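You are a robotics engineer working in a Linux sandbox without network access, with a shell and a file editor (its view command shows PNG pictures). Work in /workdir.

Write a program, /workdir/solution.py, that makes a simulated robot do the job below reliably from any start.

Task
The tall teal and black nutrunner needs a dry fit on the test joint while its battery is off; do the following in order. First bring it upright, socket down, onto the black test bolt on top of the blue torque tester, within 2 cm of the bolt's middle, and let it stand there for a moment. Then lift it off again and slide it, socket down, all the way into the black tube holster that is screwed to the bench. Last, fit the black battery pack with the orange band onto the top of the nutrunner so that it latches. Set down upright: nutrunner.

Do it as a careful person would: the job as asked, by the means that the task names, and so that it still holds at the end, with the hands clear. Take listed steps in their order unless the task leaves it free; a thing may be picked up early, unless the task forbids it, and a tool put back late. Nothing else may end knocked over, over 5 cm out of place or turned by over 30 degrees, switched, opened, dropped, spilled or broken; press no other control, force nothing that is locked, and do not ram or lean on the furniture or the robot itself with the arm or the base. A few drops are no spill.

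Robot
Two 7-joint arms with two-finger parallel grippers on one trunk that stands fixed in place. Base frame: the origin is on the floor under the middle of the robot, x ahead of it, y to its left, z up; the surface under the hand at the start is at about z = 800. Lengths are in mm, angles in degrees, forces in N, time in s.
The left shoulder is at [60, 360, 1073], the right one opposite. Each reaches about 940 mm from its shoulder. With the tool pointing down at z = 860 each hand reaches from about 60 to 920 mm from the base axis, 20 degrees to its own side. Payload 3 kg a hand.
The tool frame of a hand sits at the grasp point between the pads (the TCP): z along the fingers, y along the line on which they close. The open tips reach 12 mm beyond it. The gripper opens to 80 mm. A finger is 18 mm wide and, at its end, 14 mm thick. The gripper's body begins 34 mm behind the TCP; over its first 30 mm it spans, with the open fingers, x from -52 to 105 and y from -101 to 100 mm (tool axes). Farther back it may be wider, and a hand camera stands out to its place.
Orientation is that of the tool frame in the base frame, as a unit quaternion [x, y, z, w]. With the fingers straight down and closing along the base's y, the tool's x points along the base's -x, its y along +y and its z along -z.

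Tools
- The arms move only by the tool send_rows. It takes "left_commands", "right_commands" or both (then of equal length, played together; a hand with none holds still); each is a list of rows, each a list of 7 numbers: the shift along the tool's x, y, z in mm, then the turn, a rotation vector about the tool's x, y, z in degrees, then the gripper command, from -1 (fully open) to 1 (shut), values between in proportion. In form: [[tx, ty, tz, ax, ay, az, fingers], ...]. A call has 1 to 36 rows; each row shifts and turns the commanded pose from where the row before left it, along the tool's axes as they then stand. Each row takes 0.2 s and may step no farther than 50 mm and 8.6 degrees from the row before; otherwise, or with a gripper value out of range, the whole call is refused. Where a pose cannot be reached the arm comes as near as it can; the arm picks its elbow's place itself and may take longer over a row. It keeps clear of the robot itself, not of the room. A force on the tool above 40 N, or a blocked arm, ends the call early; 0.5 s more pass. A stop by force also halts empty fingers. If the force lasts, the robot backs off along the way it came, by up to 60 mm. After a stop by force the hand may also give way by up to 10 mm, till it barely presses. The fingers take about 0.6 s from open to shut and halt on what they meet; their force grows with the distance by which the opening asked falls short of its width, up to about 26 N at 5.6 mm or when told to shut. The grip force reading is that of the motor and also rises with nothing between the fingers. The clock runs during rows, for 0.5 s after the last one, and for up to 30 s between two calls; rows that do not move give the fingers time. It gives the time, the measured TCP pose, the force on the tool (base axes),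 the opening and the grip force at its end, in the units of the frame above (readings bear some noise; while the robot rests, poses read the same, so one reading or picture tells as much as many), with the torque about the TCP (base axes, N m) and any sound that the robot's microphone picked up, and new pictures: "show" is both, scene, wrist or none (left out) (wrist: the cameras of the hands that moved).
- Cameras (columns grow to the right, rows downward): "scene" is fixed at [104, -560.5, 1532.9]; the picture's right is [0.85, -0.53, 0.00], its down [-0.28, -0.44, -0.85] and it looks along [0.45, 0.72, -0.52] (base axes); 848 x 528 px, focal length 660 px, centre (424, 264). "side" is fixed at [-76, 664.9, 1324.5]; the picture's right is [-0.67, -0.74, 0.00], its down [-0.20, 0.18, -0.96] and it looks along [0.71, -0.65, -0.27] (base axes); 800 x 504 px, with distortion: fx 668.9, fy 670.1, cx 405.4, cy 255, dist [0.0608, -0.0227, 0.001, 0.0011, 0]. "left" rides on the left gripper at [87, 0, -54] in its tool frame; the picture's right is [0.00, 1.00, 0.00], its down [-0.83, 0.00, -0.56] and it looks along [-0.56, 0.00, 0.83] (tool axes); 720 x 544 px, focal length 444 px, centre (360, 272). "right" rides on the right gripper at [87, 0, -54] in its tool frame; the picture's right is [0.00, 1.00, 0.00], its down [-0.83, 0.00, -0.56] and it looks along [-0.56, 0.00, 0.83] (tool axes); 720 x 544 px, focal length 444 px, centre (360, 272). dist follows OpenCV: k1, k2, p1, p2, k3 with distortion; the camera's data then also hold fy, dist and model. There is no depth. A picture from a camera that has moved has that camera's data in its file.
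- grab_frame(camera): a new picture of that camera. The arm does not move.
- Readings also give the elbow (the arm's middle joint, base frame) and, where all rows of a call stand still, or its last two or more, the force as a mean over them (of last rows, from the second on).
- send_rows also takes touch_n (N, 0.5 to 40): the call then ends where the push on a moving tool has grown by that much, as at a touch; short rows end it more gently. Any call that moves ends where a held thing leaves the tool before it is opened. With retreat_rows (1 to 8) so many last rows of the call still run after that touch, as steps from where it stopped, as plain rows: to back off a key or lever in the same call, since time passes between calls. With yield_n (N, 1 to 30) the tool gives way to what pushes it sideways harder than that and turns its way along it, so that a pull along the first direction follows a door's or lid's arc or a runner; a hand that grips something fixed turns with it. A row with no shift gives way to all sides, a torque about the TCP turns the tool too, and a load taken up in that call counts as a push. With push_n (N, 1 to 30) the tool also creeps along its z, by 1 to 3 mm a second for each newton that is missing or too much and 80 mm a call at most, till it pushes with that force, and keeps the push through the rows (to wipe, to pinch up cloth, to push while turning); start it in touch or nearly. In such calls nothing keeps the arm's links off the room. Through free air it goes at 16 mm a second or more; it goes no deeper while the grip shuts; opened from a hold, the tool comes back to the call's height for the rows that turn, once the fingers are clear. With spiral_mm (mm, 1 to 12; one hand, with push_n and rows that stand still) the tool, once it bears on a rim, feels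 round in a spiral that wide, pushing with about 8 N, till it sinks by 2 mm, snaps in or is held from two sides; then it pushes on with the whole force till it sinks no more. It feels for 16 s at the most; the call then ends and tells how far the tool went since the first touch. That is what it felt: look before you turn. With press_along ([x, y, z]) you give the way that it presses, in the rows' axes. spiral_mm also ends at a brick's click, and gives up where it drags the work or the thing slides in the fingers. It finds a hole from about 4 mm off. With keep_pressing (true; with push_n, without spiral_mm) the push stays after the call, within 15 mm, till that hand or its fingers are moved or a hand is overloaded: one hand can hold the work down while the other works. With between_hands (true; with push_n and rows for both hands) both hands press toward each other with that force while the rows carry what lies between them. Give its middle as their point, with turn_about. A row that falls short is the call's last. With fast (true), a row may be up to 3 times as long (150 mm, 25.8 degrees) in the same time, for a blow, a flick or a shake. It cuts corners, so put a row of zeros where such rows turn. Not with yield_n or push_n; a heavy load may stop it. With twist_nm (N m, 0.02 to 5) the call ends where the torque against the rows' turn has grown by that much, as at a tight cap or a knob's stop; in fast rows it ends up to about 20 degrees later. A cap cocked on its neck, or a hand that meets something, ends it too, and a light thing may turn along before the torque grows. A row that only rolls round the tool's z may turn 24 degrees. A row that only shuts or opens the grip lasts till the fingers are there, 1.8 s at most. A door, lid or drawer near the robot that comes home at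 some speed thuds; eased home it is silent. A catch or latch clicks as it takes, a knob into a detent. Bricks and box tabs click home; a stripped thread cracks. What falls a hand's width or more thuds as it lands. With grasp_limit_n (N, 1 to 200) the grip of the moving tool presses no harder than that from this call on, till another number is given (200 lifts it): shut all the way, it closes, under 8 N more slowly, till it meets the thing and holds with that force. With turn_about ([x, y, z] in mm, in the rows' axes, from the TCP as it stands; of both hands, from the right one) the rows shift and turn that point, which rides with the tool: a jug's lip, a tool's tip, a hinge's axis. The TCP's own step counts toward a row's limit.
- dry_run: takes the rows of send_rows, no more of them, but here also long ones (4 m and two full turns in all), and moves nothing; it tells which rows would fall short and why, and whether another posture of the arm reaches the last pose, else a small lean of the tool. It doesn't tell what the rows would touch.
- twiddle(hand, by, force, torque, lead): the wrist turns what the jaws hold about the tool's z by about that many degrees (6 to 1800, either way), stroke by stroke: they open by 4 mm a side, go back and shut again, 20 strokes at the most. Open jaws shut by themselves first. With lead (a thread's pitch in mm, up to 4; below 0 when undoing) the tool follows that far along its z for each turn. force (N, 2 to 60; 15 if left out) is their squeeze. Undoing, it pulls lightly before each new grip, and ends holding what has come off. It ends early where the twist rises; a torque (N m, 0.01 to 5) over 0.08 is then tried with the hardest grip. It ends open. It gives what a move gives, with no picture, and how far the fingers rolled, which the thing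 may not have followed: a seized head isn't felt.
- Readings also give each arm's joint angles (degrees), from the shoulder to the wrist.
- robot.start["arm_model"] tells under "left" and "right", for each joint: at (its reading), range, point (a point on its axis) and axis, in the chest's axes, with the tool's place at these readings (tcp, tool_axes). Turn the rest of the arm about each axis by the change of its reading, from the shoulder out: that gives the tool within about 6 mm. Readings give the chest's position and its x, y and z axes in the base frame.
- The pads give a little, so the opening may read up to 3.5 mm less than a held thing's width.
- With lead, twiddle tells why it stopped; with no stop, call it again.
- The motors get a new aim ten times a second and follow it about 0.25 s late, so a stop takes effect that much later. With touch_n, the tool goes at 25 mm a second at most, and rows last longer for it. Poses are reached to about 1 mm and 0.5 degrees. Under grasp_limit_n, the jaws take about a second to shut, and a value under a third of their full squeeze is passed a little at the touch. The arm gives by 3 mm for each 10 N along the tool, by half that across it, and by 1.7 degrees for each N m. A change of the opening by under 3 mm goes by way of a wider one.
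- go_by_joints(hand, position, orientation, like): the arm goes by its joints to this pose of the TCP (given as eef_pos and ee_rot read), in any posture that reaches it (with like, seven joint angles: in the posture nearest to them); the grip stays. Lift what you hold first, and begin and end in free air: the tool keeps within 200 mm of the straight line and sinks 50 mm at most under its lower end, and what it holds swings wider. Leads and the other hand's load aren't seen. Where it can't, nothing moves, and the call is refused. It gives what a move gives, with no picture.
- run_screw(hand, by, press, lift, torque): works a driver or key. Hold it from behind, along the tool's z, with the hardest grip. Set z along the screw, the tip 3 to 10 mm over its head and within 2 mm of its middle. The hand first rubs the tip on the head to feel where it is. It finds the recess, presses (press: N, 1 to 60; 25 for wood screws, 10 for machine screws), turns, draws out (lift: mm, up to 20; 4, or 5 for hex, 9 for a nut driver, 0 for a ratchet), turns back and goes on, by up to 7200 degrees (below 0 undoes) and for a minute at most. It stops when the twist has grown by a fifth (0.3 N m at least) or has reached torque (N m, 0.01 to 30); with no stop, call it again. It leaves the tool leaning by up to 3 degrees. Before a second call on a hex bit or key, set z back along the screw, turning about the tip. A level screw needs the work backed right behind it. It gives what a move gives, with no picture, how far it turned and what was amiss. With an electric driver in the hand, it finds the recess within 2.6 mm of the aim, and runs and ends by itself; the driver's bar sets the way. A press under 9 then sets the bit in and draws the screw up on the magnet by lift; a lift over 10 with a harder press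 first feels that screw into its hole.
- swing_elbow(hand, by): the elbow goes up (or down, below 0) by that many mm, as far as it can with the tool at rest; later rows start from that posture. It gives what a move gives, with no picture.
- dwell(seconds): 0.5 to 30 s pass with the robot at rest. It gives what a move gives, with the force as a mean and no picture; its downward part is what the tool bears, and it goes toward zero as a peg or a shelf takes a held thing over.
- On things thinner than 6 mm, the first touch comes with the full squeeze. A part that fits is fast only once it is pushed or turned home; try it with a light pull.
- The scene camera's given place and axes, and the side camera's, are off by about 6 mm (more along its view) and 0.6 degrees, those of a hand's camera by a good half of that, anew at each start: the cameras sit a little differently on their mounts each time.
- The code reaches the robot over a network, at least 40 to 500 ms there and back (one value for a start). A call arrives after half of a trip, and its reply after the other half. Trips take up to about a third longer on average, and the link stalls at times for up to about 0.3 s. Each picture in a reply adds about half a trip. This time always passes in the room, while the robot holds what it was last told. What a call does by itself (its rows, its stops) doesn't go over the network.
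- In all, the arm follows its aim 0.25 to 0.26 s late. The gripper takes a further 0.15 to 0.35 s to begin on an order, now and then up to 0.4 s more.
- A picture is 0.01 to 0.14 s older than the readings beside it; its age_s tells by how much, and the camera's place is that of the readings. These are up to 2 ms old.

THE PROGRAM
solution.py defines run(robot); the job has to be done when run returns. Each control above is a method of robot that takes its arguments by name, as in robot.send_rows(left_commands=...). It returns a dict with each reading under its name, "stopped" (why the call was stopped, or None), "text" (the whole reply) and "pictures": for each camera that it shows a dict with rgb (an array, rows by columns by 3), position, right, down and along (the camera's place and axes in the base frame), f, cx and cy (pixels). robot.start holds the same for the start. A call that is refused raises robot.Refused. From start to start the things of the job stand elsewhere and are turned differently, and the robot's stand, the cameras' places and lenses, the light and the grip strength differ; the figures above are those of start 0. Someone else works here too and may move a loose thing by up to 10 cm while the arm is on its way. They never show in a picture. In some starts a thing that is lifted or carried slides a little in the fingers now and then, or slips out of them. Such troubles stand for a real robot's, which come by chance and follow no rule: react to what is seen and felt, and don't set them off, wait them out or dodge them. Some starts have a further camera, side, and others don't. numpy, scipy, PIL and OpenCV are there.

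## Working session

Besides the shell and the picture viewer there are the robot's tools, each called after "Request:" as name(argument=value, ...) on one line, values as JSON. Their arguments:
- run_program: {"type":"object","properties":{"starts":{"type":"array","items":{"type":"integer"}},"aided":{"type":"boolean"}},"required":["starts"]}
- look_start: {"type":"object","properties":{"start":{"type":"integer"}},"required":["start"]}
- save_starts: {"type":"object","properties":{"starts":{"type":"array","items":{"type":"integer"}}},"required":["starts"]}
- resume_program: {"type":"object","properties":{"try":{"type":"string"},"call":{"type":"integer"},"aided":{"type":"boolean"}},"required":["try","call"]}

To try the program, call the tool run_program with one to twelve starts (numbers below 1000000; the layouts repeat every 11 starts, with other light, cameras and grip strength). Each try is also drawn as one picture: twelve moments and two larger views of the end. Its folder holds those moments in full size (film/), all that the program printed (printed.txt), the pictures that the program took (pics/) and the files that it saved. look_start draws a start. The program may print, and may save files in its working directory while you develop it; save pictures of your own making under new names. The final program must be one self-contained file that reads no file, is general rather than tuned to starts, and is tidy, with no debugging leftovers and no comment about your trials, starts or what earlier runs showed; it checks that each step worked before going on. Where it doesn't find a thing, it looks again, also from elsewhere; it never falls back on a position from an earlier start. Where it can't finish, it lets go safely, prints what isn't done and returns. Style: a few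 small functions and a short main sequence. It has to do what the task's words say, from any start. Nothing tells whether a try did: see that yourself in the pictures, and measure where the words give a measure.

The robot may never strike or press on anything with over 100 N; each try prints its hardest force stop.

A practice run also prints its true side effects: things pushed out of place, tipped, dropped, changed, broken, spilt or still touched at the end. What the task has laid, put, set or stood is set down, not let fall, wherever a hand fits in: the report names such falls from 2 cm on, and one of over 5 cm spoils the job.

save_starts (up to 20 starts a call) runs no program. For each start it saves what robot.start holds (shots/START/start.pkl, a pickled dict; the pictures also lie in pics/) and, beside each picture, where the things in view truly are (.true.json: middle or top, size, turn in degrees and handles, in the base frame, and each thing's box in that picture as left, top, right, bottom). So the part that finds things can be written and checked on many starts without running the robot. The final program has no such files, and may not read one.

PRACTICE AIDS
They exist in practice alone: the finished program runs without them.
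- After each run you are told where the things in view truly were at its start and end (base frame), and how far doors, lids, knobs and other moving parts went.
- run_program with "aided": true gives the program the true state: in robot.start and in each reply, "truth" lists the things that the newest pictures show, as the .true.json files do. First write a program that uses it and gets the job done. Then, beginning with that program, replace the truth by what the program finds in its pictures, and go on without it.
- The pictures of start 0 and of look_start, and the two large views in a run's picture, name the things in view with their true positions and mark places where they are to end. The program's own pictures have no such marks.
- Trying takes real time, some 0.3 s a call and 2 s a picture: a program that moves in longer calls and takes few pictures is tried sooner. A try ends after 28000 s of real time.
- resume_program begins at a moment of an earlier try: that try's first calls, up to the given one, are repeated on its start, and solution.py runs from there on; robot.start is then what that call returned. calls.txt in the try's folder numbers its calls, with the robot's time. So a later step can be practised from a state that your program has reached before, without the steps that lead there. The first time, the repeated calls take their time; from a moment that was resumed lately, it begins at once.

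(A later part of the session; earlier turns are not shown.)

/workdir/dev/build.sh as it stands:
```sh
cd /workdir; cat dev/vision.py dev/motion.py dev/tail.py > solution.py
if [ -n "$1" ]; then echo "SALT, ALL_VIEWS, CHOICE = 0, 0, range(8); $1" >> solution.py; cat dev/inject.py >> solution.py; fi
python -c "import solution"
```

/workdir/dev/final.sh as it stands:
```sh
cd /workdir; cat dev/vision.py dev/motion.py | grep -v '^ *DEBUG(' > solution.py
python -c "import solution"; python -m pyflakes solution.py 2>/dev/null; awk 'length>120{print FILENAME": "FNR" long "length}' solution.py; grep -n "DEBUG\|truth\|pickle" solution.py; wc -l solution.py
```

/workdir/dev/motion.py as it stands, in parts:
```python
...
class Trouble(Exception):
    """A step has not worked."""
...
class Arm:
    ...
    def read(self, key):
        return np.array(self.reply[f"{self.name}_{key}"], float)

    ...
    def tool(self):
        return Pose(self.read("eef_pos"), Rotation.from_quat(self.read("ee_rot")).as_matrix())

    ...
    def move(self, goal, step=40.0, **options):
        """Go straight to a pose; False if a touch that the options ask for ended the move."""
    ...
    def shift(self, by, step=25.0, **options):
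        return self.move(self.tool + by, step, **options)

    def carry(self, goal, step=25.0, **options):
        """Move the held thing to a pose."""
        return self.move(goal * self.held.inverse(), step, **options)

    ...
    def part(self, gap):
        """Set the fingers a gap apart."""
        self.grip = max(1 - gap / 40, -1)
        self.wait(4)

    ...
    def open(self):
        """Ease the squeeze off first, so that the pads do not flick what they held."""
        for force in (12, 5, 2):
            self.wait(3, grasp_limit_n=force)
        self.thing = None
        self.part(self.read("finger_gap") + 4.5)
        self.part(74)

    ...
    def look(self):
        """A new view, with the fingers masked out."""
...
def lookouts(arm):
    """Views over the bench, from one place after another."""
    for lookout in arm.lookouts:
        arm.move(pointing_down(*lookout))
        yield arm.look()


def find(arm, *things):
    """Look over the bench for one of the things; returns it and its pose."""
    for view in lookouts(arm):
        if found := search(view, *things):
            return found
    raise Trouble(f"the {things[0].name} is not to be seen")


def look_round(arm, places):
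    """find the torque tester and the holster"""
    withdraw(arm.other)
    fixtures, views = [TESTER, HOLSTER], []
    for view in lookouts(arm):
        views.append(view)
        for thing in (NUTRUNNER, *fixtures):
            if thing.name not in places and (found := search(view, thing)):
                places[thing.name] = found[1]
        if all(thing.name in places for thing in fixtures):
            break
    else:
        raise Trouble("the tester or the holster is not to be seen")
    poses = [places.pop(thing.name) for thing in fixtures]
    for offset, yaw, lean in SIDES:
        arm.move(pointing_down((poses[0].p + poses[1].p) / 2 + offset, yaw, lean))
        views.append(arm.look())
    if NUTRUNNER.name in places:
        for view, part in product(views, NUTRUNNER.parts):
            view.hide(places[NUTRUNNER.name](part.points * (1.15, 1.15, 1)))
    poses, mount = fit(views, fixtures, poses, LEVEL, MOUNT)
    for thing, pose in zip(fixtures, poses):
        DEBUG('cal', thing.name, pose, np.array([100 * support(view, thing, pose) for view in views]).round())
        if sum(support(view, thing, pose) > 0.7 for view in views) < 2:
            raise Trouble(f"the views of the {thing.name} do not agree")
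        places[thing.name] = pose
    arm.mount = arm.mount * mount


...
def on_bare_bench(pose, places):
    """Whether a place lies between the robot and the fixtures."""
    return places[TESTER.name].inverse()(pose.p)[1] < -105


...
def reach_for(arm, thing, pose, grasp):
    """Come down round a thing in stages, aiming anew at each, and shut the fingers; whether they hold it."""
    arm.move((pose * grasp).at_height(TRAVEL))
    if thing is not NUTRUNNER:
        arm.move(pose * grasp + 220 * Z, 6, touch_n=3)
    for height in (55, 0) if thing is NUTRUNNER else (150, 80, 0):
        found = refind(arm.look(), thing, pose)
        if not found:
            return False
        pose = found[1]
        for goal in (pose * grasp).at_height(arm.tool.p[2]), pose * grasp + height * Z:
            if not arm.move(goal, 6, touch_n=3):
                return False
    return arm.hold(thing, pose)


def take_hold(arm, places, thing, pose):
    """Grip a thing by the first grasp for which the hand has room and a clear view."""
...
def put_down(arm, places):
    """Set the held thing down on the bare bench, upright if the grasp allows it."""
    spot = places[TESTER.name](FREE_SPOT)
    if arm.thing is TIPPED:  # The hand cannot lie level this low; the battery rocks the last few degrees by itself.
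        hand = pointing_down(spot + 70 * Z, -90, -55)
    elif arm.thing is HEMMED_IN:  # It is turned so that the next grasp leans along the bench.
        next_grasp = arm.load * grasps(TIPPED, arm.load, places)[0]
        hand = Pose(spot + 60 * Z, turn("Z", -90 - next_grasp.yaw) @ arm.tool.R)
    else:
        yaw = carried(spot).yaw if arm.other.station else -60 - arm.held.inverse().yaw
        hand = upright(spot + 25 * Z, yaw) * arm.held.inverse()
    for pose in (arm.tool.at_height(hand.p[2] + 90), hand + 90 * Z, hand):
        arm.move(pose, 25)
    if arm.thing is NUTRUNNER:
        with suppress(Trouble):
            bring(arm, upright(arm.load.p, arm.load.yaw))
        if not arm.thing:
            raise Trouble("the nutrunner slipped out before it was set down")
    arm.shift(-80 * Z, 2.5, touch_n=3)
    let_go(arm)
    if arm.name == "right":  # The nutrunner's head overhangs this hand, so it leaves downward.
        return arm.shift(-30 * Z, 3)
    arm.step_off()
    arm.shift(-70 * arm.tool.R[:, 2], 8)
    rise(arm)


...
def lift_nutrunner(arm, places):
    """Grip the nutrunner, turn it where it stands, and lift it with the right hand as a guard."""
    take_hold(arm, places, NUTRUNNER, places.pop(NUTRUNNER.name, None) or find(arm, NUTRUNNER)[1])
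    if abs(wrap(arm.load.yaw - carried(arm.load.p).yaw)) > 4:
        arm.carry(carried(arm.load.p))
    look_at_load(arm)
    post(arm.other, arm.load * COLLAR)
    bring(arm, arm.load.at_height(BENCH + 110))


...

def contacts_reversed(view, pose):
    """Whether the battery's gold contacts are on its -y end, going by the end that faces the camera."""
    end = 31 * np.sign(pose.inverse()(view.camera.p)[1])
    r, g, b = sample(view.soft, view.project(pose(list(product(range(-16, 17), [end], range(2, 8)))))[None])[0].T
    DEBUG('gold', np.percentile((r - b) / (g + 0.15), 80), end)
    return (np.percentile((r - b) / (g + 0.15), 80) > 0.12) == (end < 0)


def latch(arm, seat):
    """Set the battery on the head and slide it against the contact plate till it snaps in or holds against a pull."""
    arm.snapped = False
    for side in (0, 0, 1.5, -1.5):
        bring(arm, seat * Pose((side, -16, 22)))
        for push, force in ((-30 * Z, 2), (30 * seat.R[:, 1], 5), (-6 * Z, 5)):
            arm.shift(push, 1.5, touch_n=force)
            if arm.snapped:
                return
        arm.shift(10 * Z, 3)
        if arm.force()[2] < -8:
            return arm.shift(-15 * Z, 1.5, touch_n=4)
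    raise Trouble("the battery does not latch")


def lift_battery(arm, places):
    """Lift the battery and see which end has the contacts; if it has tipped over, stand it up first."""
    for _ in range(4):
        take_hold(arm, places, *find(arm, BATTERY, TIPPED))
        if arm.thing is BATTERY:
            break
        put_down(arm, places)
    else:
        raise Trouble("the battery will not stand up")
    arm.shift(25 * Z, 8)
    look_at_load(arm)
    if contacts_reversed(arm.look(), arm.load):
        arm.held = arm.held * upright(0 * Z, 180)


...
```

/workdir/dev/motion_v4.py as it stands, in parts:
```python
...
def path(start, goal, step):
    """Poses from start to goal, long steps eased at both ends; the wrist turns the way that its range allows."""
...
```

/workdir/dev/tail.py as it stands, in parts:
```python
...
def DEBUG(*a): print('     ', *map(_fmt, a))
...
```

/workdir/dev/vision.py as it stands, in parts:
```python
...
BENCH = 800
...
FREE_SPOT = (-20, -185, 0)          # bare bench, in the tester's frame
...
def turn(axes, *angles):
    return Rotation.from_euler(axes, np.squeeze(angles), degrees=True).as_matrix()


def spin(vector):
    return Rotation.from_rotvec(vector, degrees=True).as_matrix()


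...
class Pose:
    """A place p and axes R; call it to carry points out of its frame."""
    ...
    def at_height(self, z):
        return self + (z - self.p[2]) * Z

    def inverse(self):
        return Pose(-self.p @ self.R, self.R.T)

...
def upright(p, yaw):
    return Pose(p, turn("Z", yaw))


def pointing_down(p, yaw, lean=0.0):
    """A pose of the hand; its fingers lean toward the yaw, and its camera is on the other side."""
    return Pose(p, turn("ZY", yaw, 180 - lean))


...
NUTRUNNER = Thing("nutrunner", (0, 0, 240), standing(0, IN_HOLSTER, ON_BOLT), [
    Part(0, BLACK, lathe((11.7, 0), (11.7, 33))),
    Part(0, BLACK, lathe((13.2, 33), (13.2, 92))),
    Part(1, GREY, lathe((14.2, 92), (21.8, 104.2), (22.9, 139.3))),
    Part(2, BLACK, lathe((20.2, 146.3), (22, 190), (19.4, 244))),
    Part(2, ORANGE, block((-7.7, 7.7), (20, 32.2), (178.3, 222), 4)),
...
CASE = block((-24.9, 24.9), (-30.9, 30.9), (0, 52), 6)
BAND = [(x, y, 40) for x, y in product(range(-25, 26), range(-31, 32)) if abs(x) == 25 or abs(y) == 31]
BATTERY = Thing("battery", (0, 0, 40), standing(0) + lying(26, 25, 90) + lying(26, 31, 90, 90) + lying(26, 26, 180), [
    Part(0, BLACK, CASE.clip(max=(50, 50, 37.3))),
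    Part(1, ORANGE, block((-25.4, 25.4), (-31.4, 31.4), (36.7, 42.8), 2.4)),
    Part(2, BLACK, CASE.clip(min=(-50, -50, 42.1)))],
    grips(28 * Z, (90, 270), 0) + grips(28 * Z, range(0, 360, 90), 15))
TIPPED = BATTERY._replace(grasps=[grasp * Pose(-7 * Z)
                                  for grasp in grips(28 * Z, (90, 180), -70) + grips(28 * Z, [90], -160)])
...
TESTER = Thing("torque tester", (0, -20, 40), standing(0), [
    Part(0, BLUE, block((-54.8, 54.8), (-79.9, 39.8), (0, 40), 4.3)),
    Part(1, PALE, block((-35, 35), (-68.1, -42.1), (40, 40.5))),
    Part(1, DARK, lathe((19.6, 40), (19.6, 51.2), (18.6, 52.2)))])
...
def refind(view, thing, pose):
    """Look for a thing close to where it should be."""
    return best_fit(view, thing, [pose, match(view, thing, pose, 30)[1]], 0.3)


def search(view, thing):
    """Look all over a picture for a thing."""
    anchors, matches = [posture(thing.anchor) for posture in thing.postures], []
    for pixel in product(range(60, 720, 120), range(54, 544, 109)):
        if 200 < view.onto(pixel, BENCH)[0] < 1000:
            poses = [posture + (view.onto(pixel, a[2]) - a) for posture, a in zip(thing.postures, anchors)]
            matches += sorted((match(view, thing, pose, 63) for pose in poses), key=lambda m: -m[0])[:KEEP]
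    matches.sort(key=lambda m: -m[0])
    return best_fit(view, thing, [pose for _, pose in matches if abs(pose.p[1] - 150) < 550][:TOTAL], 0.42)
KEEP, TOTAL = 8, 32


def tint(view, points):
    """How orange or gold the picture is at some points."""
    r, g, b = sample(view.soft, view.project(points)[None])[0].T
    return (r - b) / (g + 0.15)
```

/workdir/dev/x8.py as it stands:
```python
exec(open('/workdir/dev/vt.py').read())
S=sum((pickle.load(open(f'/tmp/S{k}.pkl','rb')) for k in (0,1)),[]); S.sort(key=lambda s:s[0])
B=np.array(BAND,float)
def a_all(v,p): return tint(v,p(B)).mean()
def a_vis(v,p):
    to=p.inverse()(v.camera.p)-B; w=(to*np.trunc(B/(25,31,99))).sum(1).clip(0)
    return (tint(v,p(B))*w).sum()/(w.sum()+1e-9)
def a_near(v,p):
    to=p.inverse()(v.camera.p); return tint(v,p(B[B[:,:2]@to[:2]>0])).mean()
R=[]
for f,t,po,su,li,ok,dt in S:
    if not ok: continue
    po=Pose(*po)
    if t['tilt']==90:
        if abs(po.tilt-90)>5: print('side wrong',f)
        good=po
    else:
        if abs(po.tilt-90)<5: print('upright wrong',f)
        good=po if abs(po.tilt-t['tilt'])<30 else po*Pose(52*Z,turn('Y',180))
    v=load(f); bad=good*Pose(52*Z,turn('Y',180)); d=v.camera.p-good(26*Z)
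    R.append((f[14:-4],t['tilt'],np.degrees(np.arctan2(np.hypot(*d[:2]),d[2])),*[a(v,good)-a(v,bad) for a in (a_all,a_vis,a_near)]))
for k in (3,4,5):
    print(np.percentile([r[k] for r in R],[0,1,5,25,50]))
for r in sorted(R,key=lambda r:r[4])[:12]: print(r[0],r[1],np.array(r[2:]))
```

```bash
cd /workdir && cat > /tmp/e.py <<'EOF'
import sys; sys.path.insert(0,'/workdir/dev'); from ed import *
sub(V, '''BAND = [(x, y, 40) for x, y in product(range(-25, 26), range(-31, 32)) if abs(x) == 25 or abs(y) == 31]
''', '''BAND = np.array([(x, y, 40) for x, y in product(range(-25, 26), range(-31, 32)) if abs(x) == 25 or abs(y) == 31])
''', '[:KEEP]', '[:8]', '[:TOTAL]', '[:32]', 'KEEP, TOTAL = 8, 32\n', '',
'''    return (r - b) / (g + 0.15)
''', '''    return (r - b) / (g + 0.15)


def band_seen(view, pose):
    """How orange the battery is where a pose has its band, on the faces that look toward the camera."""
    facing = ((pose.inverse()(view.camera.p) - BAND) * np.trunc(BAND / (25, 31, np.inf))).sum(axis=1).clip(0.1)
    return np.average(tint(view, pose(BAND)), weights=facing)


def contacts_reversed(view, pose):
    """Whether the battery's gold contacts are on its -y end, going by the end that faces the camera."""
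    end = 31 * np.sign(pose.inverse()(view.camera.p)[1])
    gold = np.percentile(tint(view, pose(list(product(range(-16, 17), [end], range(2, 8))))), 80)
    DEBUG('gold', gold, end)
    return (gold > 0.12) == (end < 0)
''')
s=open(M).read()
a,b=s.index('def contacts_reversed'),s.index('def latch'); open(M,'w').write(s[:a]+s[b:])
sub(M, '''def find(arm, *things):
    """Look over the bench for one of the things; returns it and its pose."""
    for view in lookouts(arm):
        if found := search(view, *things):
            return found
    raise Trouble(f"the {things[0].name} is not to be seen")
''', '''def find(arm, thing):
    """Look over the bench for a thing; returns its pose."""
    for view in lookouts(arm):
        if pose := search(view, thing):
            return pose
    raise Trouble(f"the {thing.name} is not to be seen")


def find_battery(arm):
    """The battery's pose. Its outline is the same upside down, so its band has to tell."""
    pose, view = find(arm, BATTERY), arm.look()
    return max(pose, pose * Pose(52 * Z, turn("Y", 180)), key=lambda way_up: band_seen(view, way_up))
''',
'''(found := search(view, thing)):
                places[thing.name] = found[1]''', '''(pose := search(view, thing)):
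                places[thing.name] = pose''',
'''        found = refind(arm.look(), thing, pose)
        if not found:
            return False
        pose = found[1]
''', '''        pose = refind(arm.look(), thing, pose)
        if not pose:
            return False
''',
'find(arm, NUTRUNNER)[1])', 'find(arm, NUTRUNNER))',
'''        take_hold(arm, places, *find(arm, BATTERY, TIPPED))
''', '''        pose = find_battery(arm)
        take_hold(arm, places, BATTERY if pose.tilt < 45 else TIPPED, pose)
''',
'''    for pose in (arm.tool.at_height(hand.p[2] + 90), hand + 90 * Z, hand):
''', '''    lift = 15 if arm.thing is not NUTRUNNER and on_bare_bench(arm.load, places) else 90
    for pose in (arm.tool.at_height(hand.p[2] + lift), hand + lift * Z, hand):
''')
EOF
python /tmp/e.py; cat dev/inject.py; sh dev/final.sh; sed -i 's/^def a_all.*/a_all=band_seen/' dev/x8.py; python dev/x8.py | head -5
```

```text
# ================= injected battery drops (development only)
_lift, _st = lift_battery, {}
def lift_battery(arm, places):
    _lift(arm, places)
    if _st: return
    _st['rng'] = rng = np.random.default_rng(int(arm.robot.start['pictures']['left']['rgb'].sum()) + SALT)
    kind = CHOICE[rng.integers(len(CHOICE))]
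    seat = places[NUTRUNNER.name] * Pose(280 * Z)
    aside = upright(places[TESTER.name](FREE_SPOT), seat.yaw).at_height(seat.p[2] + 40)
    arm.carry(aside.at_height(BENCH + 70)); arm.carry(aside)
    s = rng.uniform(0, 1)
    if kind == 0: arm.carry(aside + s * (seat((0, -16, 40)) - aside.p))
    a = rng.uniform(0, 6.28); t = 8 if kind == 0 else 50
    if kind: arm.carry(aside.at_height(BENCH + 150)); a = 1.57 if kind == 1 else 0
    arm.move(arm.tool * Pose(R=spin([t * np.cos(a), t * np.sin(a), 0])))
    print('INJECT achieve/', kind, round(s, 2))
    arm.thing = None; arm.part(80); arm.shift(60 * Z)
    arm.move(pointing_down(arm.tool.p, arm.tool.yaw))
    raise Trouble('injected drop')
949 solution.py
[0.05 0.06 0.3  0.43 0.55]
[0.05 0.06 0.3  0.44 0.55]
[-0.    0.06  0.17  0.33  0.44]
043_start35/shot_028 162 [23.55  0.05  0.05  0.06]
045_start48/shot_034 0 [ 4.29  0.05  0.05 -0.  ]
```

```bash
cd /workdir && cat > dev/inject.py <<'EOF'

# ================= injected battery drops (development only)
_lift, _find, _st = lift_battery, find_battery, {}
def find_battery(arm):
    pose = _find(arm)
    if _st.get('flips'):
        _st['flips'] -= 1
        return pose * Pose(52 * Z, turn("Y", 180))
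    return pose
def lift_battery(arm, places):
    if _st: return _lift(arm, places)
    _st['rng'] = rng = np.random.default_rng(int(arm.robot.start['pictures']['left']['rgb'].sum()) + SALT)
    kind = CHOICE[rng.integers(len(CHOICE))]
    if kind == 3:
        print('INJECT achieve/', kind); _st['flips'] = 2
        return _lift(arm, places)
    _lift(arm, places)
    seat = places[NUTRUNNER.name] * Pose(280 * Z)
    aside = upright(places[TESTER.name](FREE_SPOT), seat.yaw).at_height(seat.p[2] + 40)
    arm.carry(aside.at_height(BENCH + 70))
    s = rng.uniform(0, 1)
    if kind == 0: arm.carry(aside); arm.carry(aside + s * (seat((0, -16, 40)) - aside.p))
    a = rng.uniform(0, 6.28); t = 8 if kind == 0 else 50
    if kind: arm.carry(aside.at_height(BENCH + 150)); a = 1.57 if kind == 1 else 0
    arm.move(arm.tool * Pose(R=spin([t * np.cos(a), t * np.sin(a), 0])))
    print('INJECT achieve/', kind, round(s, 2))
    arm.thing = None; arm.part(80); arm.shift(60 * Z)
    arm.move(pointing_down(arm.tool.p, arm.tool.yaw))
    raise Trouble('injected drop')
EOF
sh dev/build.sh "CHOICE=[0,1,2,2,3]"
```

```text
(no output)
```

Request:
run_program(starts=[126,127,128,129,130,131,132,133,134,135], aided=true)

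```text
start 126: the program ran to its end; ended at 1045 s after 351 calls; force stops 0; side effects: none; picture: runs/065_start126/film.png
truly, at the start (base frame, mm): cordless nutrunner middle [582.0, 83.0, 940.0], turned 170.0 degrees; torque tester middle [730.0, 125.0, 826.0], turned -90.0 degrees; tool holster top [770.0, 270.0, 812.0], turned -90.0 degrees; direction switch middle [554.0, 94.0, 1062.0], slid to 0.0 (shut 0.0, open 12.0); nutrunner trigger middle [577.0, 56.0, 1000.0], slid to -0.0 (shut 0.0, open 6.0)
truly, at the end (base frame, mm): cordless nutrunner middle [771.0, 271.0, 954.0], turned -22.0 degrees; torque tester middle [730.0, 125.0, 826.0], turned -90.0 degrees; tool holster top [770.0, 270.0, 812.0], turned -90.0 degrees; battery pack middle [772.0, 274.0, 1120.0], turned -22.0 degrees; direction switch middle [796.0, 256.0, 1076.0], slid to 0.1 (shut 0.0, open 12.0); nutrunner trigger middle [781.0, 297.0, 1013.0], slid to -0.0 (shut 0.0, open 6.0); seat pan middle [779.0, -510.0, 843.0], turned -90.0 degrees; left nest clamp middle [755.0, -269.0, 882.0], turned to 0.0 degrees (shut 0.0, open 100.0); pallet switch middle [725.0, 455.0, 882.0], turned to 0.0 degrees (shut 0.0, open 90.0); right nest clamp middle [755.0, -751.0, 882.0], turned to 0.0 degrees (shut 0.0, open 100.0); emergency stop button middle [820.0, 440.0, 898.0], slid to 0.0 (shut 0.0, open 8.0); test bolt middle [750.0, 125.0, 856.0], turned to 0.0 degrees (shut 0.0, open 790.0); alignment pin middle [695.0, -200.0, 827.0], turned -70.0 degrees
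truly, parts that move: direction switch slides from 0 (shut) to 12 (open) mm: 0 at the start, 0 to 0.2 on the way, 0.1 at the end; nutrunner trigger slides from 0 (shut) to 6 (open) mm: -0 at the start, -0 to -0 on the way, -0 at the end; left nest clamp turns from 0 (shut) to 100 (open) degrees: 0 at the start, 0 to 0 on the way, 0 at the end; right nest clamp turns from 0 (shut) to 100 (open) degrees: 0 at the start, 0 to 0 on the way, 0 at the end; test bolt turns from 0 (shut) to 790 (open) degrees: 0 at the start, 0 to 0 on the way, 0 at the end; pallet switch turns from 0 (shut) to 90 (open) degrees: 0 at the start, 0 to 0 on the way, 0 at the end; emergency stop button slides from 0 (shut) to 8 (open) mm: 0 at the start, 0 to 0 on the way, 0 at the end; scanner trigger slides from 0 (shut) to 4 (open) mm: -0 at the start, -0 to -0 on the way, -0 at the end
                                                                                                                                                                                                                                                                                                                                                                                                                                                                                                                                                                                                                                                                                                                                                                                                                                                                                                                                                                                                                                                                                                                                                                                                                                                                                                                                                                                                                                                                                                                                                                                   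                                                                                                                                                                                                                                                                                                                                                                                                                                                                                                                                                                                                                                                                                                                                                                                                                                                                                                                                                                                                        RETURNED

start 127: the program ran to its end; ended at 803 s after 281 calls; force stops 0; side effects: none; picture: runs/065_start127/film.png
truly, at the start (base frame, mm): cordless nutrunner middle [490.0, -26.0, 940.0], turned 139.0 degrees; torque tester middle [680.0, 25.0, 826.0], turned -90.0 degrees; tool holster top [720.0, 170.0, 812.0], turned -90.0 degrees; direction switch middle [471.0, -2.0, 1062.0], slid to 0.0 (shut 0.0, open 12.0); pallet switch middle [675.0, 355.0, 882.0], turned to 0.0 degrees (shut 0.0, open 90.0); emergency stop button middle [770.0, 340.0, 898.0], slid to 0.0 (shut 0.0, open 8.0); nutrunner trigger middle [472.0, -47.0, 1000.0], slid to -0.0 (shut 0.0, open 6.0); slide switch middle [675.0, 445.0, 882.0], turned to 0.0 degrees (shut 0.0, open 90.0); reset button middle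 [765.0, 445.0, 876.0], slid to -0.0 (shut 0.0, open 4.0); clamp switch middle [675.0, 535.0, 882.0], turned to 0.0 degrees (shut 0.0, open 90.0)
truly, at the end (base frame, mm): cordless nutrunner middle [720.0, 172.0, 956.0], turned -26.0 degrees; torque tester middle [680.0, 25.0, 826.0], turned -90.0 degrees; tool holster top [720.0, 170.0, 812.0], turned -90.0 degrees; battery pack middle [720.0, 174.0, 1122.0], turned -26.0 degrees; direction switch middle [744.0, 155.0, 1078.0], slid to 0.2 (shut 0.0, open 12.0); nutrunner trigger middle [732.0, 197.0, 1015.0], slid to -0.0 (shut 0.0, open 6.0); left nest clamp middle [705.0, -369.0, 882.0], turned to 0.0 degrees (shut 0.0, open 100.0); seat pan middle [729.0, -610.0, 843.0], turned -90.0 degrees; alignment pin middle [645.0, -300.0, 827.0], turned -70.0 degrees; alignment pin middle [645.0, -265.0, 827.0], turned -90.0 degrees; pallet switch middle [675.0, 355.0, 882.0], turned to 0.0 degrees (shut 0.0, open 90.0); emergency stop button middle [770.0, 340.0, 898.0], slid to 0.0 (shut 0.0, open 8.0); test bolt middle [700.0, 25.0, 856.0], turned to 0.0 degrees (shut 0.0, open 790.0); flange bolt middle [645.0, -185.0, 826.0], turned -44.0 degrees; flange bolt middle [680.0, -185.0, 826.0], turned 25.0 degrees
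truly, parts that move: direction switch slides from 0 (shut) to 12 (open) mm: 0 at the start, 0 to 0.2 on the way, 0.2 at the end; pallet switch turns from 0 (shut) to 90 (open) degrees: 0 at the start, 0 to 0 on the way, 0 at the end; emergency stop button slides from 0 (shut) to 8 (open) mm: 0 at the start, 0 to 0 on the way, 0 at the end; nutrunner trigger slides from 0 (shut) to 6 (open) mm: -0 at the start, -0 to -0 on the way, -0 at the end; slide switch turns from 0 (shut) to 90 (open) degrees: 0 at the start, 0 to 0 on the way, 0 at the end; reset button slides from 0 (shut) to 4 (open) mm: -0 at the start, -0 to -0 on the way, -0 at the end; clamp switch turns from 0 (shut) to 90 (open) degrees: 0 at the start, 0 to 0 on the way, 0 at the end; left nest clamp turns from 0 (shut) to 100 (open) degrees: 0 at the start, 0 to 0 on the way, 0 at the end
                                                                                                                                                                                                                                                                                                                                                                                                                                                                                                                                                                                                                                                                                                                                                                                                                                                                                                                                                                                                                                                                                                                                                                                                                                                                                                                                                                                                                                                                                                                                                                                         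                                                                                                                                                                                                                                                                                                                                                                                                                                                                                                                                                                                                                                                                                                                                                                                                                                                                                                                                                                                                  RETURNED

start 128: the program ran to its end; ended at 1451 s after 452 calls; force stops 0; side effects: none; picture: runs/065_start128/film.png
truly, at the start (base frame, mm): cordless nutrunner middle [444.0, 192.0, 940.0], turned -100.0 degrees; torque tester middle [680.0, 75.0, 826.0], turned -90.0 degrees; tool holster top [720.0, 220.0, 812.0], turned -90.0 degrees; direction switch middle [433.0, 164.0, 1062.0], slid to 0.0 (shut 0.0, open 12.0); nutrunner trigger middle [471.0, 187.0, 1000.0], slid to -0.0 (shut 0.0, open 6.0); battery pack middle [480.0, -150.0, 826.0], turned -90.0 degrees; flange bolt middle [645.0, -135.0, 826.0], turned -44.0 degrees; flange bolt middle [645.0, -90.0, 826.0], turned -67.0 degrees; pallet switch middle [675.0, 405.0, 882.0], turned to 0.0 degrees (shut 0.0, open 90.0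); flange bolt middle [645.0, -45.0, 826.0], turned -90.0 degrees; flange bolt middle [680.0, -135.0, 826.0], turned 25.0 degrees; flange bolt middle [680.0, -90.0, 826.0], turned 2.0 degrees; left nest clamp middle [705.0, -319.0, 882.0], turned to 0.0 degrees (shut 0.0, open 100.0)
truly, at the end (base frame, mm): cordless nutrunner middle [719.0, 221.0, 955.0], turned -23.0 degrees; torque tester middle [680.0, 75.0, 826.0], turned -90.0 degrees; tool holster top [720.0, 220.0, 812.0], turned -90.0 degrees; battery pack middle [717.0, 222.0, 1121.0], turned -23.0 degrees; direction switch middle [742.0, 204.0, 1077.0], slid to 0.0 (shut 0.0, open 12.0); nutrunner trigger middle [729.0, 246.0, 1015.0], slid to -0.0 (shut 0.0, open 6.0); left nest clamp middle [705.0, -319.0, 882.0], turned to 0.0 degrees (shut 0.0, open 100.0); seat pan middle [729.0, -560.0, 843.0], turned -90.0 degrees; alignment pin middle [645.0, -250.0, 827.0], turned -70.0 degrees; pallet switch middle [675.0, 405.0, 882.0], turned to 0.0 degrees (shut 0.0, open 90.0); alignment pin middle [645.0, -215.0, 827.0], turned -90.0 degrees; test bolt middle [700.0, 75.0, 856.0], turned to 0.0 degrees (shut 0.0, open 790.0); emergency stop button middle [770.0, 390.0, 898.0], slid to 0.0 (shut 0.0, open 8.0); right nest clamp middle [705.0, -801.0, 882.0], turned to 0.0 degrees (shut 0.0, open 100.0)
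truly, parts that move: direction switch slides from 0 (shut) to 12 (open) mm: 0 at the start, 0 to 0.1 on the way, 0 at the end; nutrunner trigger slides from 0 (shut) to 6 (open) mm: -0 at the start, -0 to -0 on the way, -0 at the end; pallet switch turns from 0 (shut) to 90 (open) degrees: 0 at the start, 0 to 0 on the way, 0 at the end; left nest clamp turns from 0 (shut) to 100 (open) degrees: 0 at the start, 0 to 0 on the way, 0 at the end; right nest clamp turns from 0 (shut) to 100 (open) degrees: 0 at the start, 0 to 0 on the way, 0 at the end; test bolt turns from 0 (shut) to 790 (open) degrees: 0 at the start, 0 to 0 on the way, 0 at the end; emergency stop button slides from 0 (shut) to 8 (open) mm: 0 at the start, 0 to 0 on the way, 0 at the end; scanner trigger slides from 0 (shut) to 4 (open) mm: -0 at the start, -0 to -0 on the way, -0 at the end
                                                                                                                                                                                                                                                                                                                                                                                                                                                                                                                                                                                                                                                                                                                                                                                                                                                                                                                                                                                                                                                                                                                                                                                                                                                                                                                                                                                                                                                                                                                                                                                     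                                                                                                                                                                                                                                                                                                                                                                                                                                                                                                                                                                                                                                                                                                                                                                                                                                                                                                                                                                                                      RETURNED

start 129: the program ran to its end; ended at 755 s after 289 calls; force stops 0; side effects: none; picture: runs/065_start129/film.png
truly, at the start (base frame, mm): cordless nutrunner middle [450.0, -23.0, 940.0], turned 119.0 degrees; torque tester middle [680.0, 75.0, 826.0], turned -90.0 degrees; tool holster top [720.0, 220.0, 812.0], turned -90.0 degrees; direction switch middle [441.0, 6.0, 1062.0], slid to 0.0 (shut 0.0, open 12.0); nutrunner trigger middle [426.0, -36.0, 1000.0], slid to -0.0 (shut 0.0, open 6.0); left nest clamp middle [705.0, -319.0, 882.0], turned to 0.0 degrees (shut 0.0, open 100.0); flange bolt middle [645.0, -135.0, 826.0], turned -44.0 degrees; flange bolt middle [680.0, -135.0, 826.0], turned 25.0 degrees; flange bolt middle [645.0, -90.0, 826.0], turned -67.0 degrees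; alignment pin middle [645.0, -215.0, 827.0], turned -90.0 degrees; flange bolt middle [680.0, -90.0, 826.0], turned 2.0 degrees; alignment pin middle [645.0, -250.0, 827.0], turned -70.0 degrees; flange bolt middle [645.0, -45.0, 826.0], turned -90.0 degrees; battery pack middle [480.0, -150.0, 826.0], turned -90.0 degrees; flange bolt middle [715.0, -90.0, 826.0], turned 71.0 degrees; flange bolt middle [680.0, -45.0, 826.0], turned -21.0 degrees
truly, at the end (base frame, mm): cordless nutrunner middle [719.0, 221.0, 954.0], turned -23.0 degrees; torque tester middle [680.0, 75.0, 826.0], turned -90.0 degrees; tool holster top [720.0, 220.0, 812.0], turned -90.0 degrees; battery pack middle [719.0, 223.0, 1120.0], turned -23.0 degrees; direction switch middle [744.0, 206.0, 1076.0], slid to 0.0 (shut 0.0, open 12.0); nutrunner trigger middle [730.0, 247.0, 1014.0], slid to -0.0 (shut 0.0, open 6.0); left nest clamp middle [705.0, -319.0, 882.0], turned to 0.0 degrees (shut 0.0, open 100.0); seat pan middle [729.0, -560.0, 843.0], turned -90.0 degrees; alignment pin middle [645.0, -250.0, 827.0], turned -70.0 degrees; pallet switch middle [675.0, 405.0, 882.0], turned to 0.0 degrees (shut 0.0, open 90.0); alignment pin middle [645.0, -215.0, 827.0], turned -90.0 degrees; emergency stop button middle [770.0, 390.0, 898.0], slid to 0.0 (shut 0.0, open 8.0); test bolt middle [700.0, 75.0, 856.0], turned to 1.7 degrees (shut 0.0, open 790.0); right nest clamp middle [705.0, -801.0, 882.0], turned to 0.0 degrees (shut 0.0, open 100.0)
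truly, parts that move: direction switch slides from 0 (shut) to 12 (open) mm: 0 at the start, 0 to 0 on the way, 0 at the end; nutrunner trigger slides from 0 (shut) to 6 (open) mm: -0 at the start, -0 to -0 on the way, -0 at the end; left nest clamp turns from 0 (shut) to 100 (open) degrees: 0 at the start, 0 to 0 on the way, 0 at the end; right nest clamp turns from 0 (shut) to 100 (open) degrees: 0 at the start, 0 to 0 on the way, 0 at the end; test bolt turns from 0 (shut) to 790 (open) degrees: 0 at the start, 0 to 1.7 on the way, 1.7 at the end; pallet switch turns from 0 (shut) to 90 (open) degrees: 0 at the start, 0 to 0 on the way, 0 at the end; emergency stop button slides from 0 (shut) to 8 (open) mm: 0 at the start, 0 to 0 on the way, 0 at the end; scanner trigger slides from 0 (shut) to 4 (open) mm: -0 at the start, -0 to -0 on the way, -0 at the end
                                                                                                                                                                                                                                                                                                                                                                                                                                                                                                                                                                                                                                                                                                                                                                                                                                                                                                                                                                                                                                                                                                                                                                                                                                                                                                                                                                                                                                                                                                                                                                                   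                                                                                                                                                                                                                                                                                                                                                                                                                                                                                                                                                                                                                                                                                                                                                                                                                                                                                                                                                                                                        RETURNED

start 130: the program ran to its end; ended at 744 s after 279 calls; force stops 0; side effects: none; picture: runs/065_start130/film.png
truly, at the start (base frame, mm): cordless nutrunner middle [543.0, 344.0, 940.0], turned -151.0 degrees; torque tester middle [730.0, 125.0, 826.0], turned -90.0 degrees; tool holster top [770.0, 270.0, 812.0], turned -90.0 degrees; direction switch middle [514.0, 335.0, 1062.0], slid to 0.0 (shut 0.0, open 12.0); nutrunner trigger middle [556.0, 320.0, 1000.0], slid to -0.0 (shut 0.0, open 6.0); battery pack middle [530.0, -100.0, 826.0], turned -90.0 degrees
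truly, at the end (base frame, mm): cordless nutrunner middle [771.0, 271.0, 954.0], turned -23.0 degrees; torque tester middle [730.0, 125.0, 826.0], turned -90.0 degrees; tool holster top [770.0, 270.0, 812.0], turned -90.0 degrees; battery pack middle [772.0, 273.0, 1120.0], turned -22.0 degrees; direction switch middle [797.0, 255.0, 1076.0], slid to 0.0 (shut 0.0, open 12.0); nutrunner trigger middle [782.0, 297.0, 1014.0], slid to -0.0 (shut 0.0, open 6.0); seat pan middle [779.0, -510.0, 843.0], turned -90.0 degrees; left nest clamp middle [755.0, -269.0, 882.0], turned to 0.0 degrees (shut 0.0, open 100.0); pallet switch middle [725.0, 455.0, 882.0], turned to 0.0 degrees (shut 0.0, open 90.0); right nest clamp middle [755.0, -751.0, 882.0], turned to 0.0 degrees (shut 0.0, open 100.0); emergency stop button middle [820.0, 440.0, 898.0], slid to 0.0 (shut 0.0, open 8.0); alignment pin middle [695.0, -200.0, 827.0], turned -70.0 degrees
truly, parts that move: direction switch slides from 0 (shut) to 12 (open) mm: 0 at the start, 0 to 0.2 on the way, 0 at the end; nutrunner trigger slides from 0 (shut) to 6 (open) mm: -0 at the start, -0 to -0 on the way, -0 at the end; left nest clamp turns from 0 (shut) to 100 (open) degrees: 0 at the start, 0 to 0 on the way, 0 at the end; right nest clamp turns from 0 (shut) to 100 (open) degrees: 0 at the start, 0 to 0 on the way, 0 at the end; test bolt turns from 0 (shut) to 790 (open) degrees: 0 at the start, 0 to 0 on the way, -0 at the end; pallet switch turns from 0 (shut) to 90 (open) degrees: 0 at the start, 0 to 0 on the way, 0 at the end; emergency stop button slides from 0 (shut) to 8 (open) mm: 0 at the start, 0 to 0 on the way, 0 at the end; scanner trigger slides from 0 (shut) to 4 (open) mm: -0 at the start, -0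 to -0 on the way, -0 at the end
                                                                                                                                                                                                                                                                                                                                                                                                                                                                                                                                                                                                                                                                                                                                                                                                                                                                                                                                                                                                                                                                                                                                                                                                                                                                                                                                                                                                                                                                                                                                                                                                                                                                                                                                                                                                                                                                                                                                                                                                                                                                                                                                                                                                                                                                                                                                                                                                                                                               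                                                                                                                            RETURNED

start 131: the program ran to its end; ended at 534 s after 213 calls; force stops 0; side effects: none; picture: runs/065_start131/film.png
truly, at the start (base frame, mm): cordless nutrunner middle [586.0, 94.0, 940.0], turned -107.0 degrees; torque tester middle [680.0, 75.0, 826.0], turned -90.0 degrees; tool holster top [720.0, 220.0, 812.0], turned -90.0 degrees; direction switch middle [572.0, 67.0, 1062.0], slid to 0.0 (shut 0.0, open 12.0); nutrunner trigger middle [612.0, 86.0, 1000.0], slid to -0.0 (shut 0.0, open 6.0); pallet switch middle [675.0, 405.0, 882.0], turned to 0.0 degrees (shut 0.0, open 90.0); emergency stop button middle [770.0, 390.0, 898.0], slid to 0.0 (shut 0.0, open 8.0); slide switch middle [675.0, 495.0, 882.0], turned to 0.0 degrees (shut 0.0, open 90.0)
truly, at the end (base frame, mm): cordless nutrunner middle [720.0, 221.0, 955.0], turned -23.0 degrees; torque tester middle [680.0, 75.0, 826.0], turned -90.0 degrees; tool holster top [720.0, 220.0, 812.0], turned -90.0 degrees; battery pack middle [720.0, 223.0, 1121.0], turned -23.0 degrees; direction switch middle [745.0, 206.0, 1077.0], slid to 0.0 (shut 0.0, open 12.0); nutrunner trigger middle [731.0, 247.0, 1014.0], slid to -0.0 (shut 0.0, open 6.0); left nest clamp middle [705.0, -320.0, 882.0], turned to 0.0 degrees (shut 0.0, open 100.0); seat pan middle [729.0, -560.0, 843.0], turned -90.0 degrees; alignment pin middle [645.0, -250.0, 827.0], turned -70.0 degrees; pallet switch middle [675.0, 405.0, 882.0], turned to 0.0 degrees (shut 0.0, open 90.0); alignment pin middle [645.0, -215.0, 827.0], turned -90.0 degrees; emergency stop button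 middle [770.0, 390.0, 898.0], slid to 0.0 (shut 0.0, open 8.0); test bolt middle [700.0, 75.0, 856.0], turned to 0.0 degrees (shut 0.0, open 790.0)
truly, parts that move: direction switch slides from 0 (shut) to 12 (open) mm: 0 at the start, 0 to 0.2 on the way, 0 at the end; nutrunner trigger slides from 0 (shut) to 6 (open) mm: -0 at the start, -0 to -0 on the way, -0 at the end; pallet switch turns from 0 (shut) to 90 (open) degrees: 0 at the start, 0 to 0 on the way, 0 at the end; emergency stop button slides from 0 (shut) to 8 (open) mm: 0 at the start, 0 to 0 on the way, 0 at the end; slide switch turns from 0 (shut) to 90 (open) degrees: 0 at the start, 0 to 0 on the way, 0 at the end; left nest clamp turns from 0 (shut) to 100 (open) degrees: 0 at the start, 0 to 0 on the way, 0 at the end; test bolt turns from 0 (shut) to 790 (open) degrees: 0 at the start, 0 to 0 on the way, 0 at the end; scanner trigger slides from 0 (shut) to 4 (open) mm: -0 at the start, -0 to -0 on the way, -0 at the end
                                                                                                                                                                                                                                                                                                                                                                                                                                                                                                                                                                                                                                                                                                                                                                                                                                                                                                                                                                                                                                                                                                                                                                                                                                                                                                                                                                                                                                     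                                                                                                                                                                                                                                                                                                                                                                                                                                                                                                                                                                                                                                                                                                                                                                                                                                                                                                                                                                                                                                                                                                                                                      RETURNED

start 132: the program ran to its end; ended at 1801 s after 559 calls; force stops 5, the hardest at 62 N; side effects: battery tipped; battery was dropped, not set down; picture: runs/065_start132/film.png
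truly, at the start (base frame, mm): cordless nutrunner middle [418.0, 140.0, 940.0], turned -103.0 degrees; torque tester middle [680.0, 75.0, 826.0], turned -90.0 degrees; tool holster top [720.0, 220.0, 812.0], turned -90.0 degrees; direction switch middle [405.0, 113.0, 1062.0], slid to 0.0 (shut 0.0, open 12.0); nutrunner trigger middle [444.0, 134.0, 1000.0], slid to -0.0 (shut 0.0, open 6.0); pallet switch middle [675.0, 405.0, 882.0], turned to 0.0 degrees (shut 0.0, open 90.0); slide switch middle [675.0, 495.0, 882.0], turned to 0.0 degrees (shut 0.0, open 90.0); emergency stop button middle [770.0, 390.0, 898.0], slid to 0.0 (shut 0.0, open 8.0)
truly, at the end (base frame, mm): cordless nutrunner middle [720.0, 221.0, 952.0], turned -22.0 degrees; torque tester middle [680.0, 75.0, 826.0], turned -90.0 degrees; tool holster top [720.0, 220.0, 812.0], turned -90.0 degrees; nutrunner trigger middle [730.0, 247.0, 1012.0], slid to -0.0 (shut 0.0, open 6.0); direction switch middle [745.0, 206.0, 1074.0], slid to 0.0 (shut 0.0, open 12.0); battery pack middle [643.0, 234.0, 829.0], turned 180.0 degrees; pallet switch middle [675.0, 405.0, 882.0], turned to 0.0 degrees (shut 0.0, open 90.0); test bolt middle [700.0, 75.0, 856.0], turned to 0.0 degrees (shut 0.0, open 790.0); emergency stop button middle [770.0, 390.0, 898.0], slid to 0.0 (shut 0.0, open 8.0); slide switch middle [675.0, 495.0, 882.0], turned to 0.0 degrees (shut 0.0, open 90.0); scanner trigger middle [815.0, 52.0, 834.0], slid to -0.0 (shut 0.0, open 4.0); barcode scanner middle [803.0, 45.0, 821.0], turned -90.0 degrees; flange bolt middle [645.0, -45.0, 826.0], turned -90.0 degrees; flange bolt middle [680.0, -45.0, 826.0], turned -21.0 degrees; flange bolt middle [715.0, -45.0, 826.0], turned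 48.0 degrees; seat pan middle [729.0, -560.0, 843.0], turned -90.0 degrees
truly, parts that move: direction switch slides from 0 (shut) to 12 (open) mm: 0 at the start, 0 to 0.1 on the way, 0 at the end; nutrunner trigger slides from 0 (shut) to 6 (open) mm: -0 at the start, -0 to -0 on the way, -0 at the end; pallet switch turns from 0 (shut) to 90 (open) degrees: 0 at the start, 0 to 0 on the way, 0 at the end; slide switch turns from 0 (shut) to 90 (open) degrees: 0 at the start, 0 to 0 on the way, 0 at the end; emergency stop button slides from 0 (shut) to 8 (open) mm: 0 at the start, 0 to 0 on the way, 0 at the end; left nest clamp turns from 0 (shut) to 100 (open) degrees: 0 at the start, 0 to 0 on the way, 0 at the end; right nest clamp turns from 0 (shut) to 100 (open) degrees: 0 at the start, 0 to 0 on the way, 0 at the end; test bolt turns from 0 (shut) to 790 (open) degrees: 0 at the start, 0 to 0 on the way, 0 at the end
                                                                                                                                                                                                                                                                                                                                                                                                                                                                                                                                                                                                                                                                                                                                                                                                                                                                                                                                                                                                                                                                                                                                                                                                                                                                                                                                                                                                                                                                                                           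                                                                                                                                                                                                                                                                                                                                                                                                                                                                                                                                                                                                                                                                                                                                                                                                                                                                                                                                                                                                                                                     CRASH SystemError('dev time limit')

start 133: the program ran to its end; ended at 478 s after 187 calls; force stops 0; side effects: none; picture: runs/065_start133/film.png
truly, at the start (base frame, mm): cordless nutrunner middle [606.0, 155.0, 940.0], turned -34.0 degrees; torque tester middle [680.0, 125.0, 826.0], turned -90.0 degrees; tool holster top [720.0, 270.0, 812.0], turned -90.0 degrees; direction switch middle [627.0, 134.0, 1062.0], slid to 0.0 (shut 0.0, open 12.0); nutrunner trigger middle [621.0, 177.0, 1000.0], slid to -0.0 (shut 0.0, open 6.0); battery pack middle [480.0, -100.0, 826.0], turned -90.0 degrees; flange bolt middle [645.0, -85.0, 826.0], turned -44.0 degrees; flange bolt middle [645.0, -40.0, 826.0], turned -67.0 degrees; flange bolt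 middle [645.0, 5.0, 826.0], turned -90.0 degrees; flange bolt middle [680.0, -85.0, 826.0], turned 25.0 degrees; flange bolt middle [680.0, -40.0, 826.0], turned 2.0 degrees; left nest clamp middle [705.0, -269.0, 882.0], turned to 0.0 degrees (shut 0.0, open 100.0); flange bolt middle [680.0, 5.0, 826.0], turned -21.0 degrees; alignment pin middle [645.0, -165.0, 827.0], turned -90.0 degrees; flange bolt middle [715.0, -40.0, 826.0], turned 71.0 degrees; bolt tray middle [680.0, -40.0, 818.0], turned -90.0 degrees
truly, at the end (base frame, mm): cordless nutrunner middle [720.0, 271.0, 954.0], turned -23.0 degrees; torque tester middle [680.0, 125.0, 826.0], turned -90.0 degrees; tool holster top [720.0, 270.0, 812.0], turned -90.0 degrees; battery pack middle [719.0, 273.0, 1120.0], turned -22.0 degrees; nutrunner trigger middle [730.0, 297.0, 1014.0], slid to -0.0 (shut 0.0, open 6.0); seat pan middle [729.0, -510.0, 843.0], turned -90.0 degrees; left nest clamp middle [705.0, -269.0, 882.0], turned to 0.0 degrees (shut 0.0, open 100.0); right nest clamp middle [705.0, -751.0, 882.0], turned to 0.0 degrees (shut 0.0, open 100.0); pallet switch middle [675.0, 455.0, 882.0], turned to 0.0 degrees (shut 0.0, open 90.0); emergency stop button middle [770.0, 440.0, 898.0], slid to 0.0 (shut 0.0, open 8.0); test bolt middle [700.0, 125.0, 856.0], turned to -0.0 degrees (shut 0.0, open 790.0); alignment pin middle [645.0, -200.0, 827.0], turned -70.0 degrees
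truly, parts that move: direction switch slides from 0 (shut) to 12 (open) mm: 0 at the start, 0 to 0.2 on the way, 0 at the end; nutrunner trigger slides from 0 (shut) to 6 (open) mm: -0 at the start, -0 to -0 on the way, -0 at the end; left nest clamp turns from 0 (shut) to 100 (open) degrees: 0 at the start, 0 to 0 on the way, 0 at the end; right nest clamp turns from 0 (shut) to 100 (open) degrees: 0 at the start, 0 to 0 on the way, 0 at the end; pallet switch turns from 0 (shut) to 90 (open) degrees: 0 at the start, 0 to 0 on the way, 0 at the end; test bolt turns from 0 (shut) to 790 (open) degrees: 0 at the start, 0 to 0 on the way, -0 at the end; emergency stop button slides from 0 (shut) to 8 (open) mm: 0 at the start, 0 to 0 on the way, 0 at the end; scanner trigger slides from 0 (shut) to 4 (open) mm: -0 at the start, -0 to -0 on the way, -0 at the end
                                                                                                                                                                                                                                                                                                                                                                                                                                                                                                                                                                                                                                                                                                                                                                                                                                                                                                                                                                                                                                                                                                                                                                                                                                                                                                                                                                                                                                                                                                                                                                                    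                                                                                                                                                                                                                                                                                                                                                                                                                                                                                                                                                                                                                                                                                                                                                                                                                                                                                                                                                                                                       RETURNED

start 134: the program ran to its end; ended at 729 s after 269 calls; force stops 0; side effects: none; picture: runs/065_start134/film.png
truly, at the start (base frame, mm): cordless nutrunner middle [357.0, 190.0, 940.0], turned 133.0 degrees; torque tester middle [630.0, 75.0, 826.0], turned -90.0 degrees; tool holster top [670.0, 220.0, 812.0], turned -90.0 degrees; direction switch middle [341.0, 216.0, 1062.0], slid to 0.0 (shut 0.0, open 12.0); nutrunner trigger middle [337.0, 172.0, 1000.0], slid to -0.0 (shut 0.0, open 6.0); pallet switch middle [625.0, 405.0, 882.0], turned to 0.0 degrees (shut 0.0, open 90.0); slide switch middle [625.0, 495.0, 882.0], turned to 0.0 degrees (shut 0.0, open 90.0)
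truly, at the end (base frame, mm): cordless nutrunner middle [671.0, 221.0, 955.0], turned -22.0 degrees; torque tester middle [630.0, 75.0, 826.0], turned -90.0 degrees; tool holster top [670.0, 220.0, 812.0], turned -90.0 degrees; battery pack middle [672.0, 223.0, 1120.0], turned -21.0 degrees; nutrunner trigger middle [681.0, 247.0, 1014.0], slid to -0.0 (shut 0.0, open 6.0); left nest clamp middle [655.0, -320.0, 882.0], turned to 0.0 degrees (shut 0.0, open 100.0); seat pan middle [679.0, -560.0, 843.0], turned -90.0 degrees; alignment pin middle [595.0, -250.0, 827.0], turned -70.0 degrees; pallet switch middle [625.0, 405.0, 882.0], turned to 0.0 degrees (shut 0.0, open 90.0); alignment pin middle [595.0, -215.0, 827.0], turned -90.0 degrees; emergency stop button middle [720.0, 390.0, 898.0], slid to 0.0 (shut 0.0, open 8.0); test bolt middle [650.0, 75.0, 856.0], turned to 1.3 degrees (shut 0.0, open 790.0)
truly, parts that move: direction switch slides from 0 (shut) to 12 (open) mm: 0 at the start, 0 to 0.1 on the way, 0 at the end; nutrunner trigger slides from 0 (shut) to 6 (open) mm: -0 at the start, -0 to -0 on the way, -0 at the end; pallet switch turns from 0 (shut) to 90 (open) degrees: 0 at the start, 0 to 0 on the way, 0 at the end; slide switch turns from 0 (shut) to 90 (open) degrees: 0 at the start, 0 to 0 on the way, 0 at the end; left nest clamp turns from 0 (shut) to 100 (open) degrees: 0 at the start, 0 to 0 on the way, 0 at the end; right nest clamp turns from 0 (shut) to 100 (open) degrees: 0 at the start, 0 to 0 on the way, 0 at the end; test bolt turns from 0 (shut) to 790 (open) degrees: 0 at the start, 0 to 1.4 on the way, 1.3 at the end; emergency stop button slides from 0 (shut) to 8 (open) mm: 0 at the start, 0 to 0 on the way, 0 at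 the end
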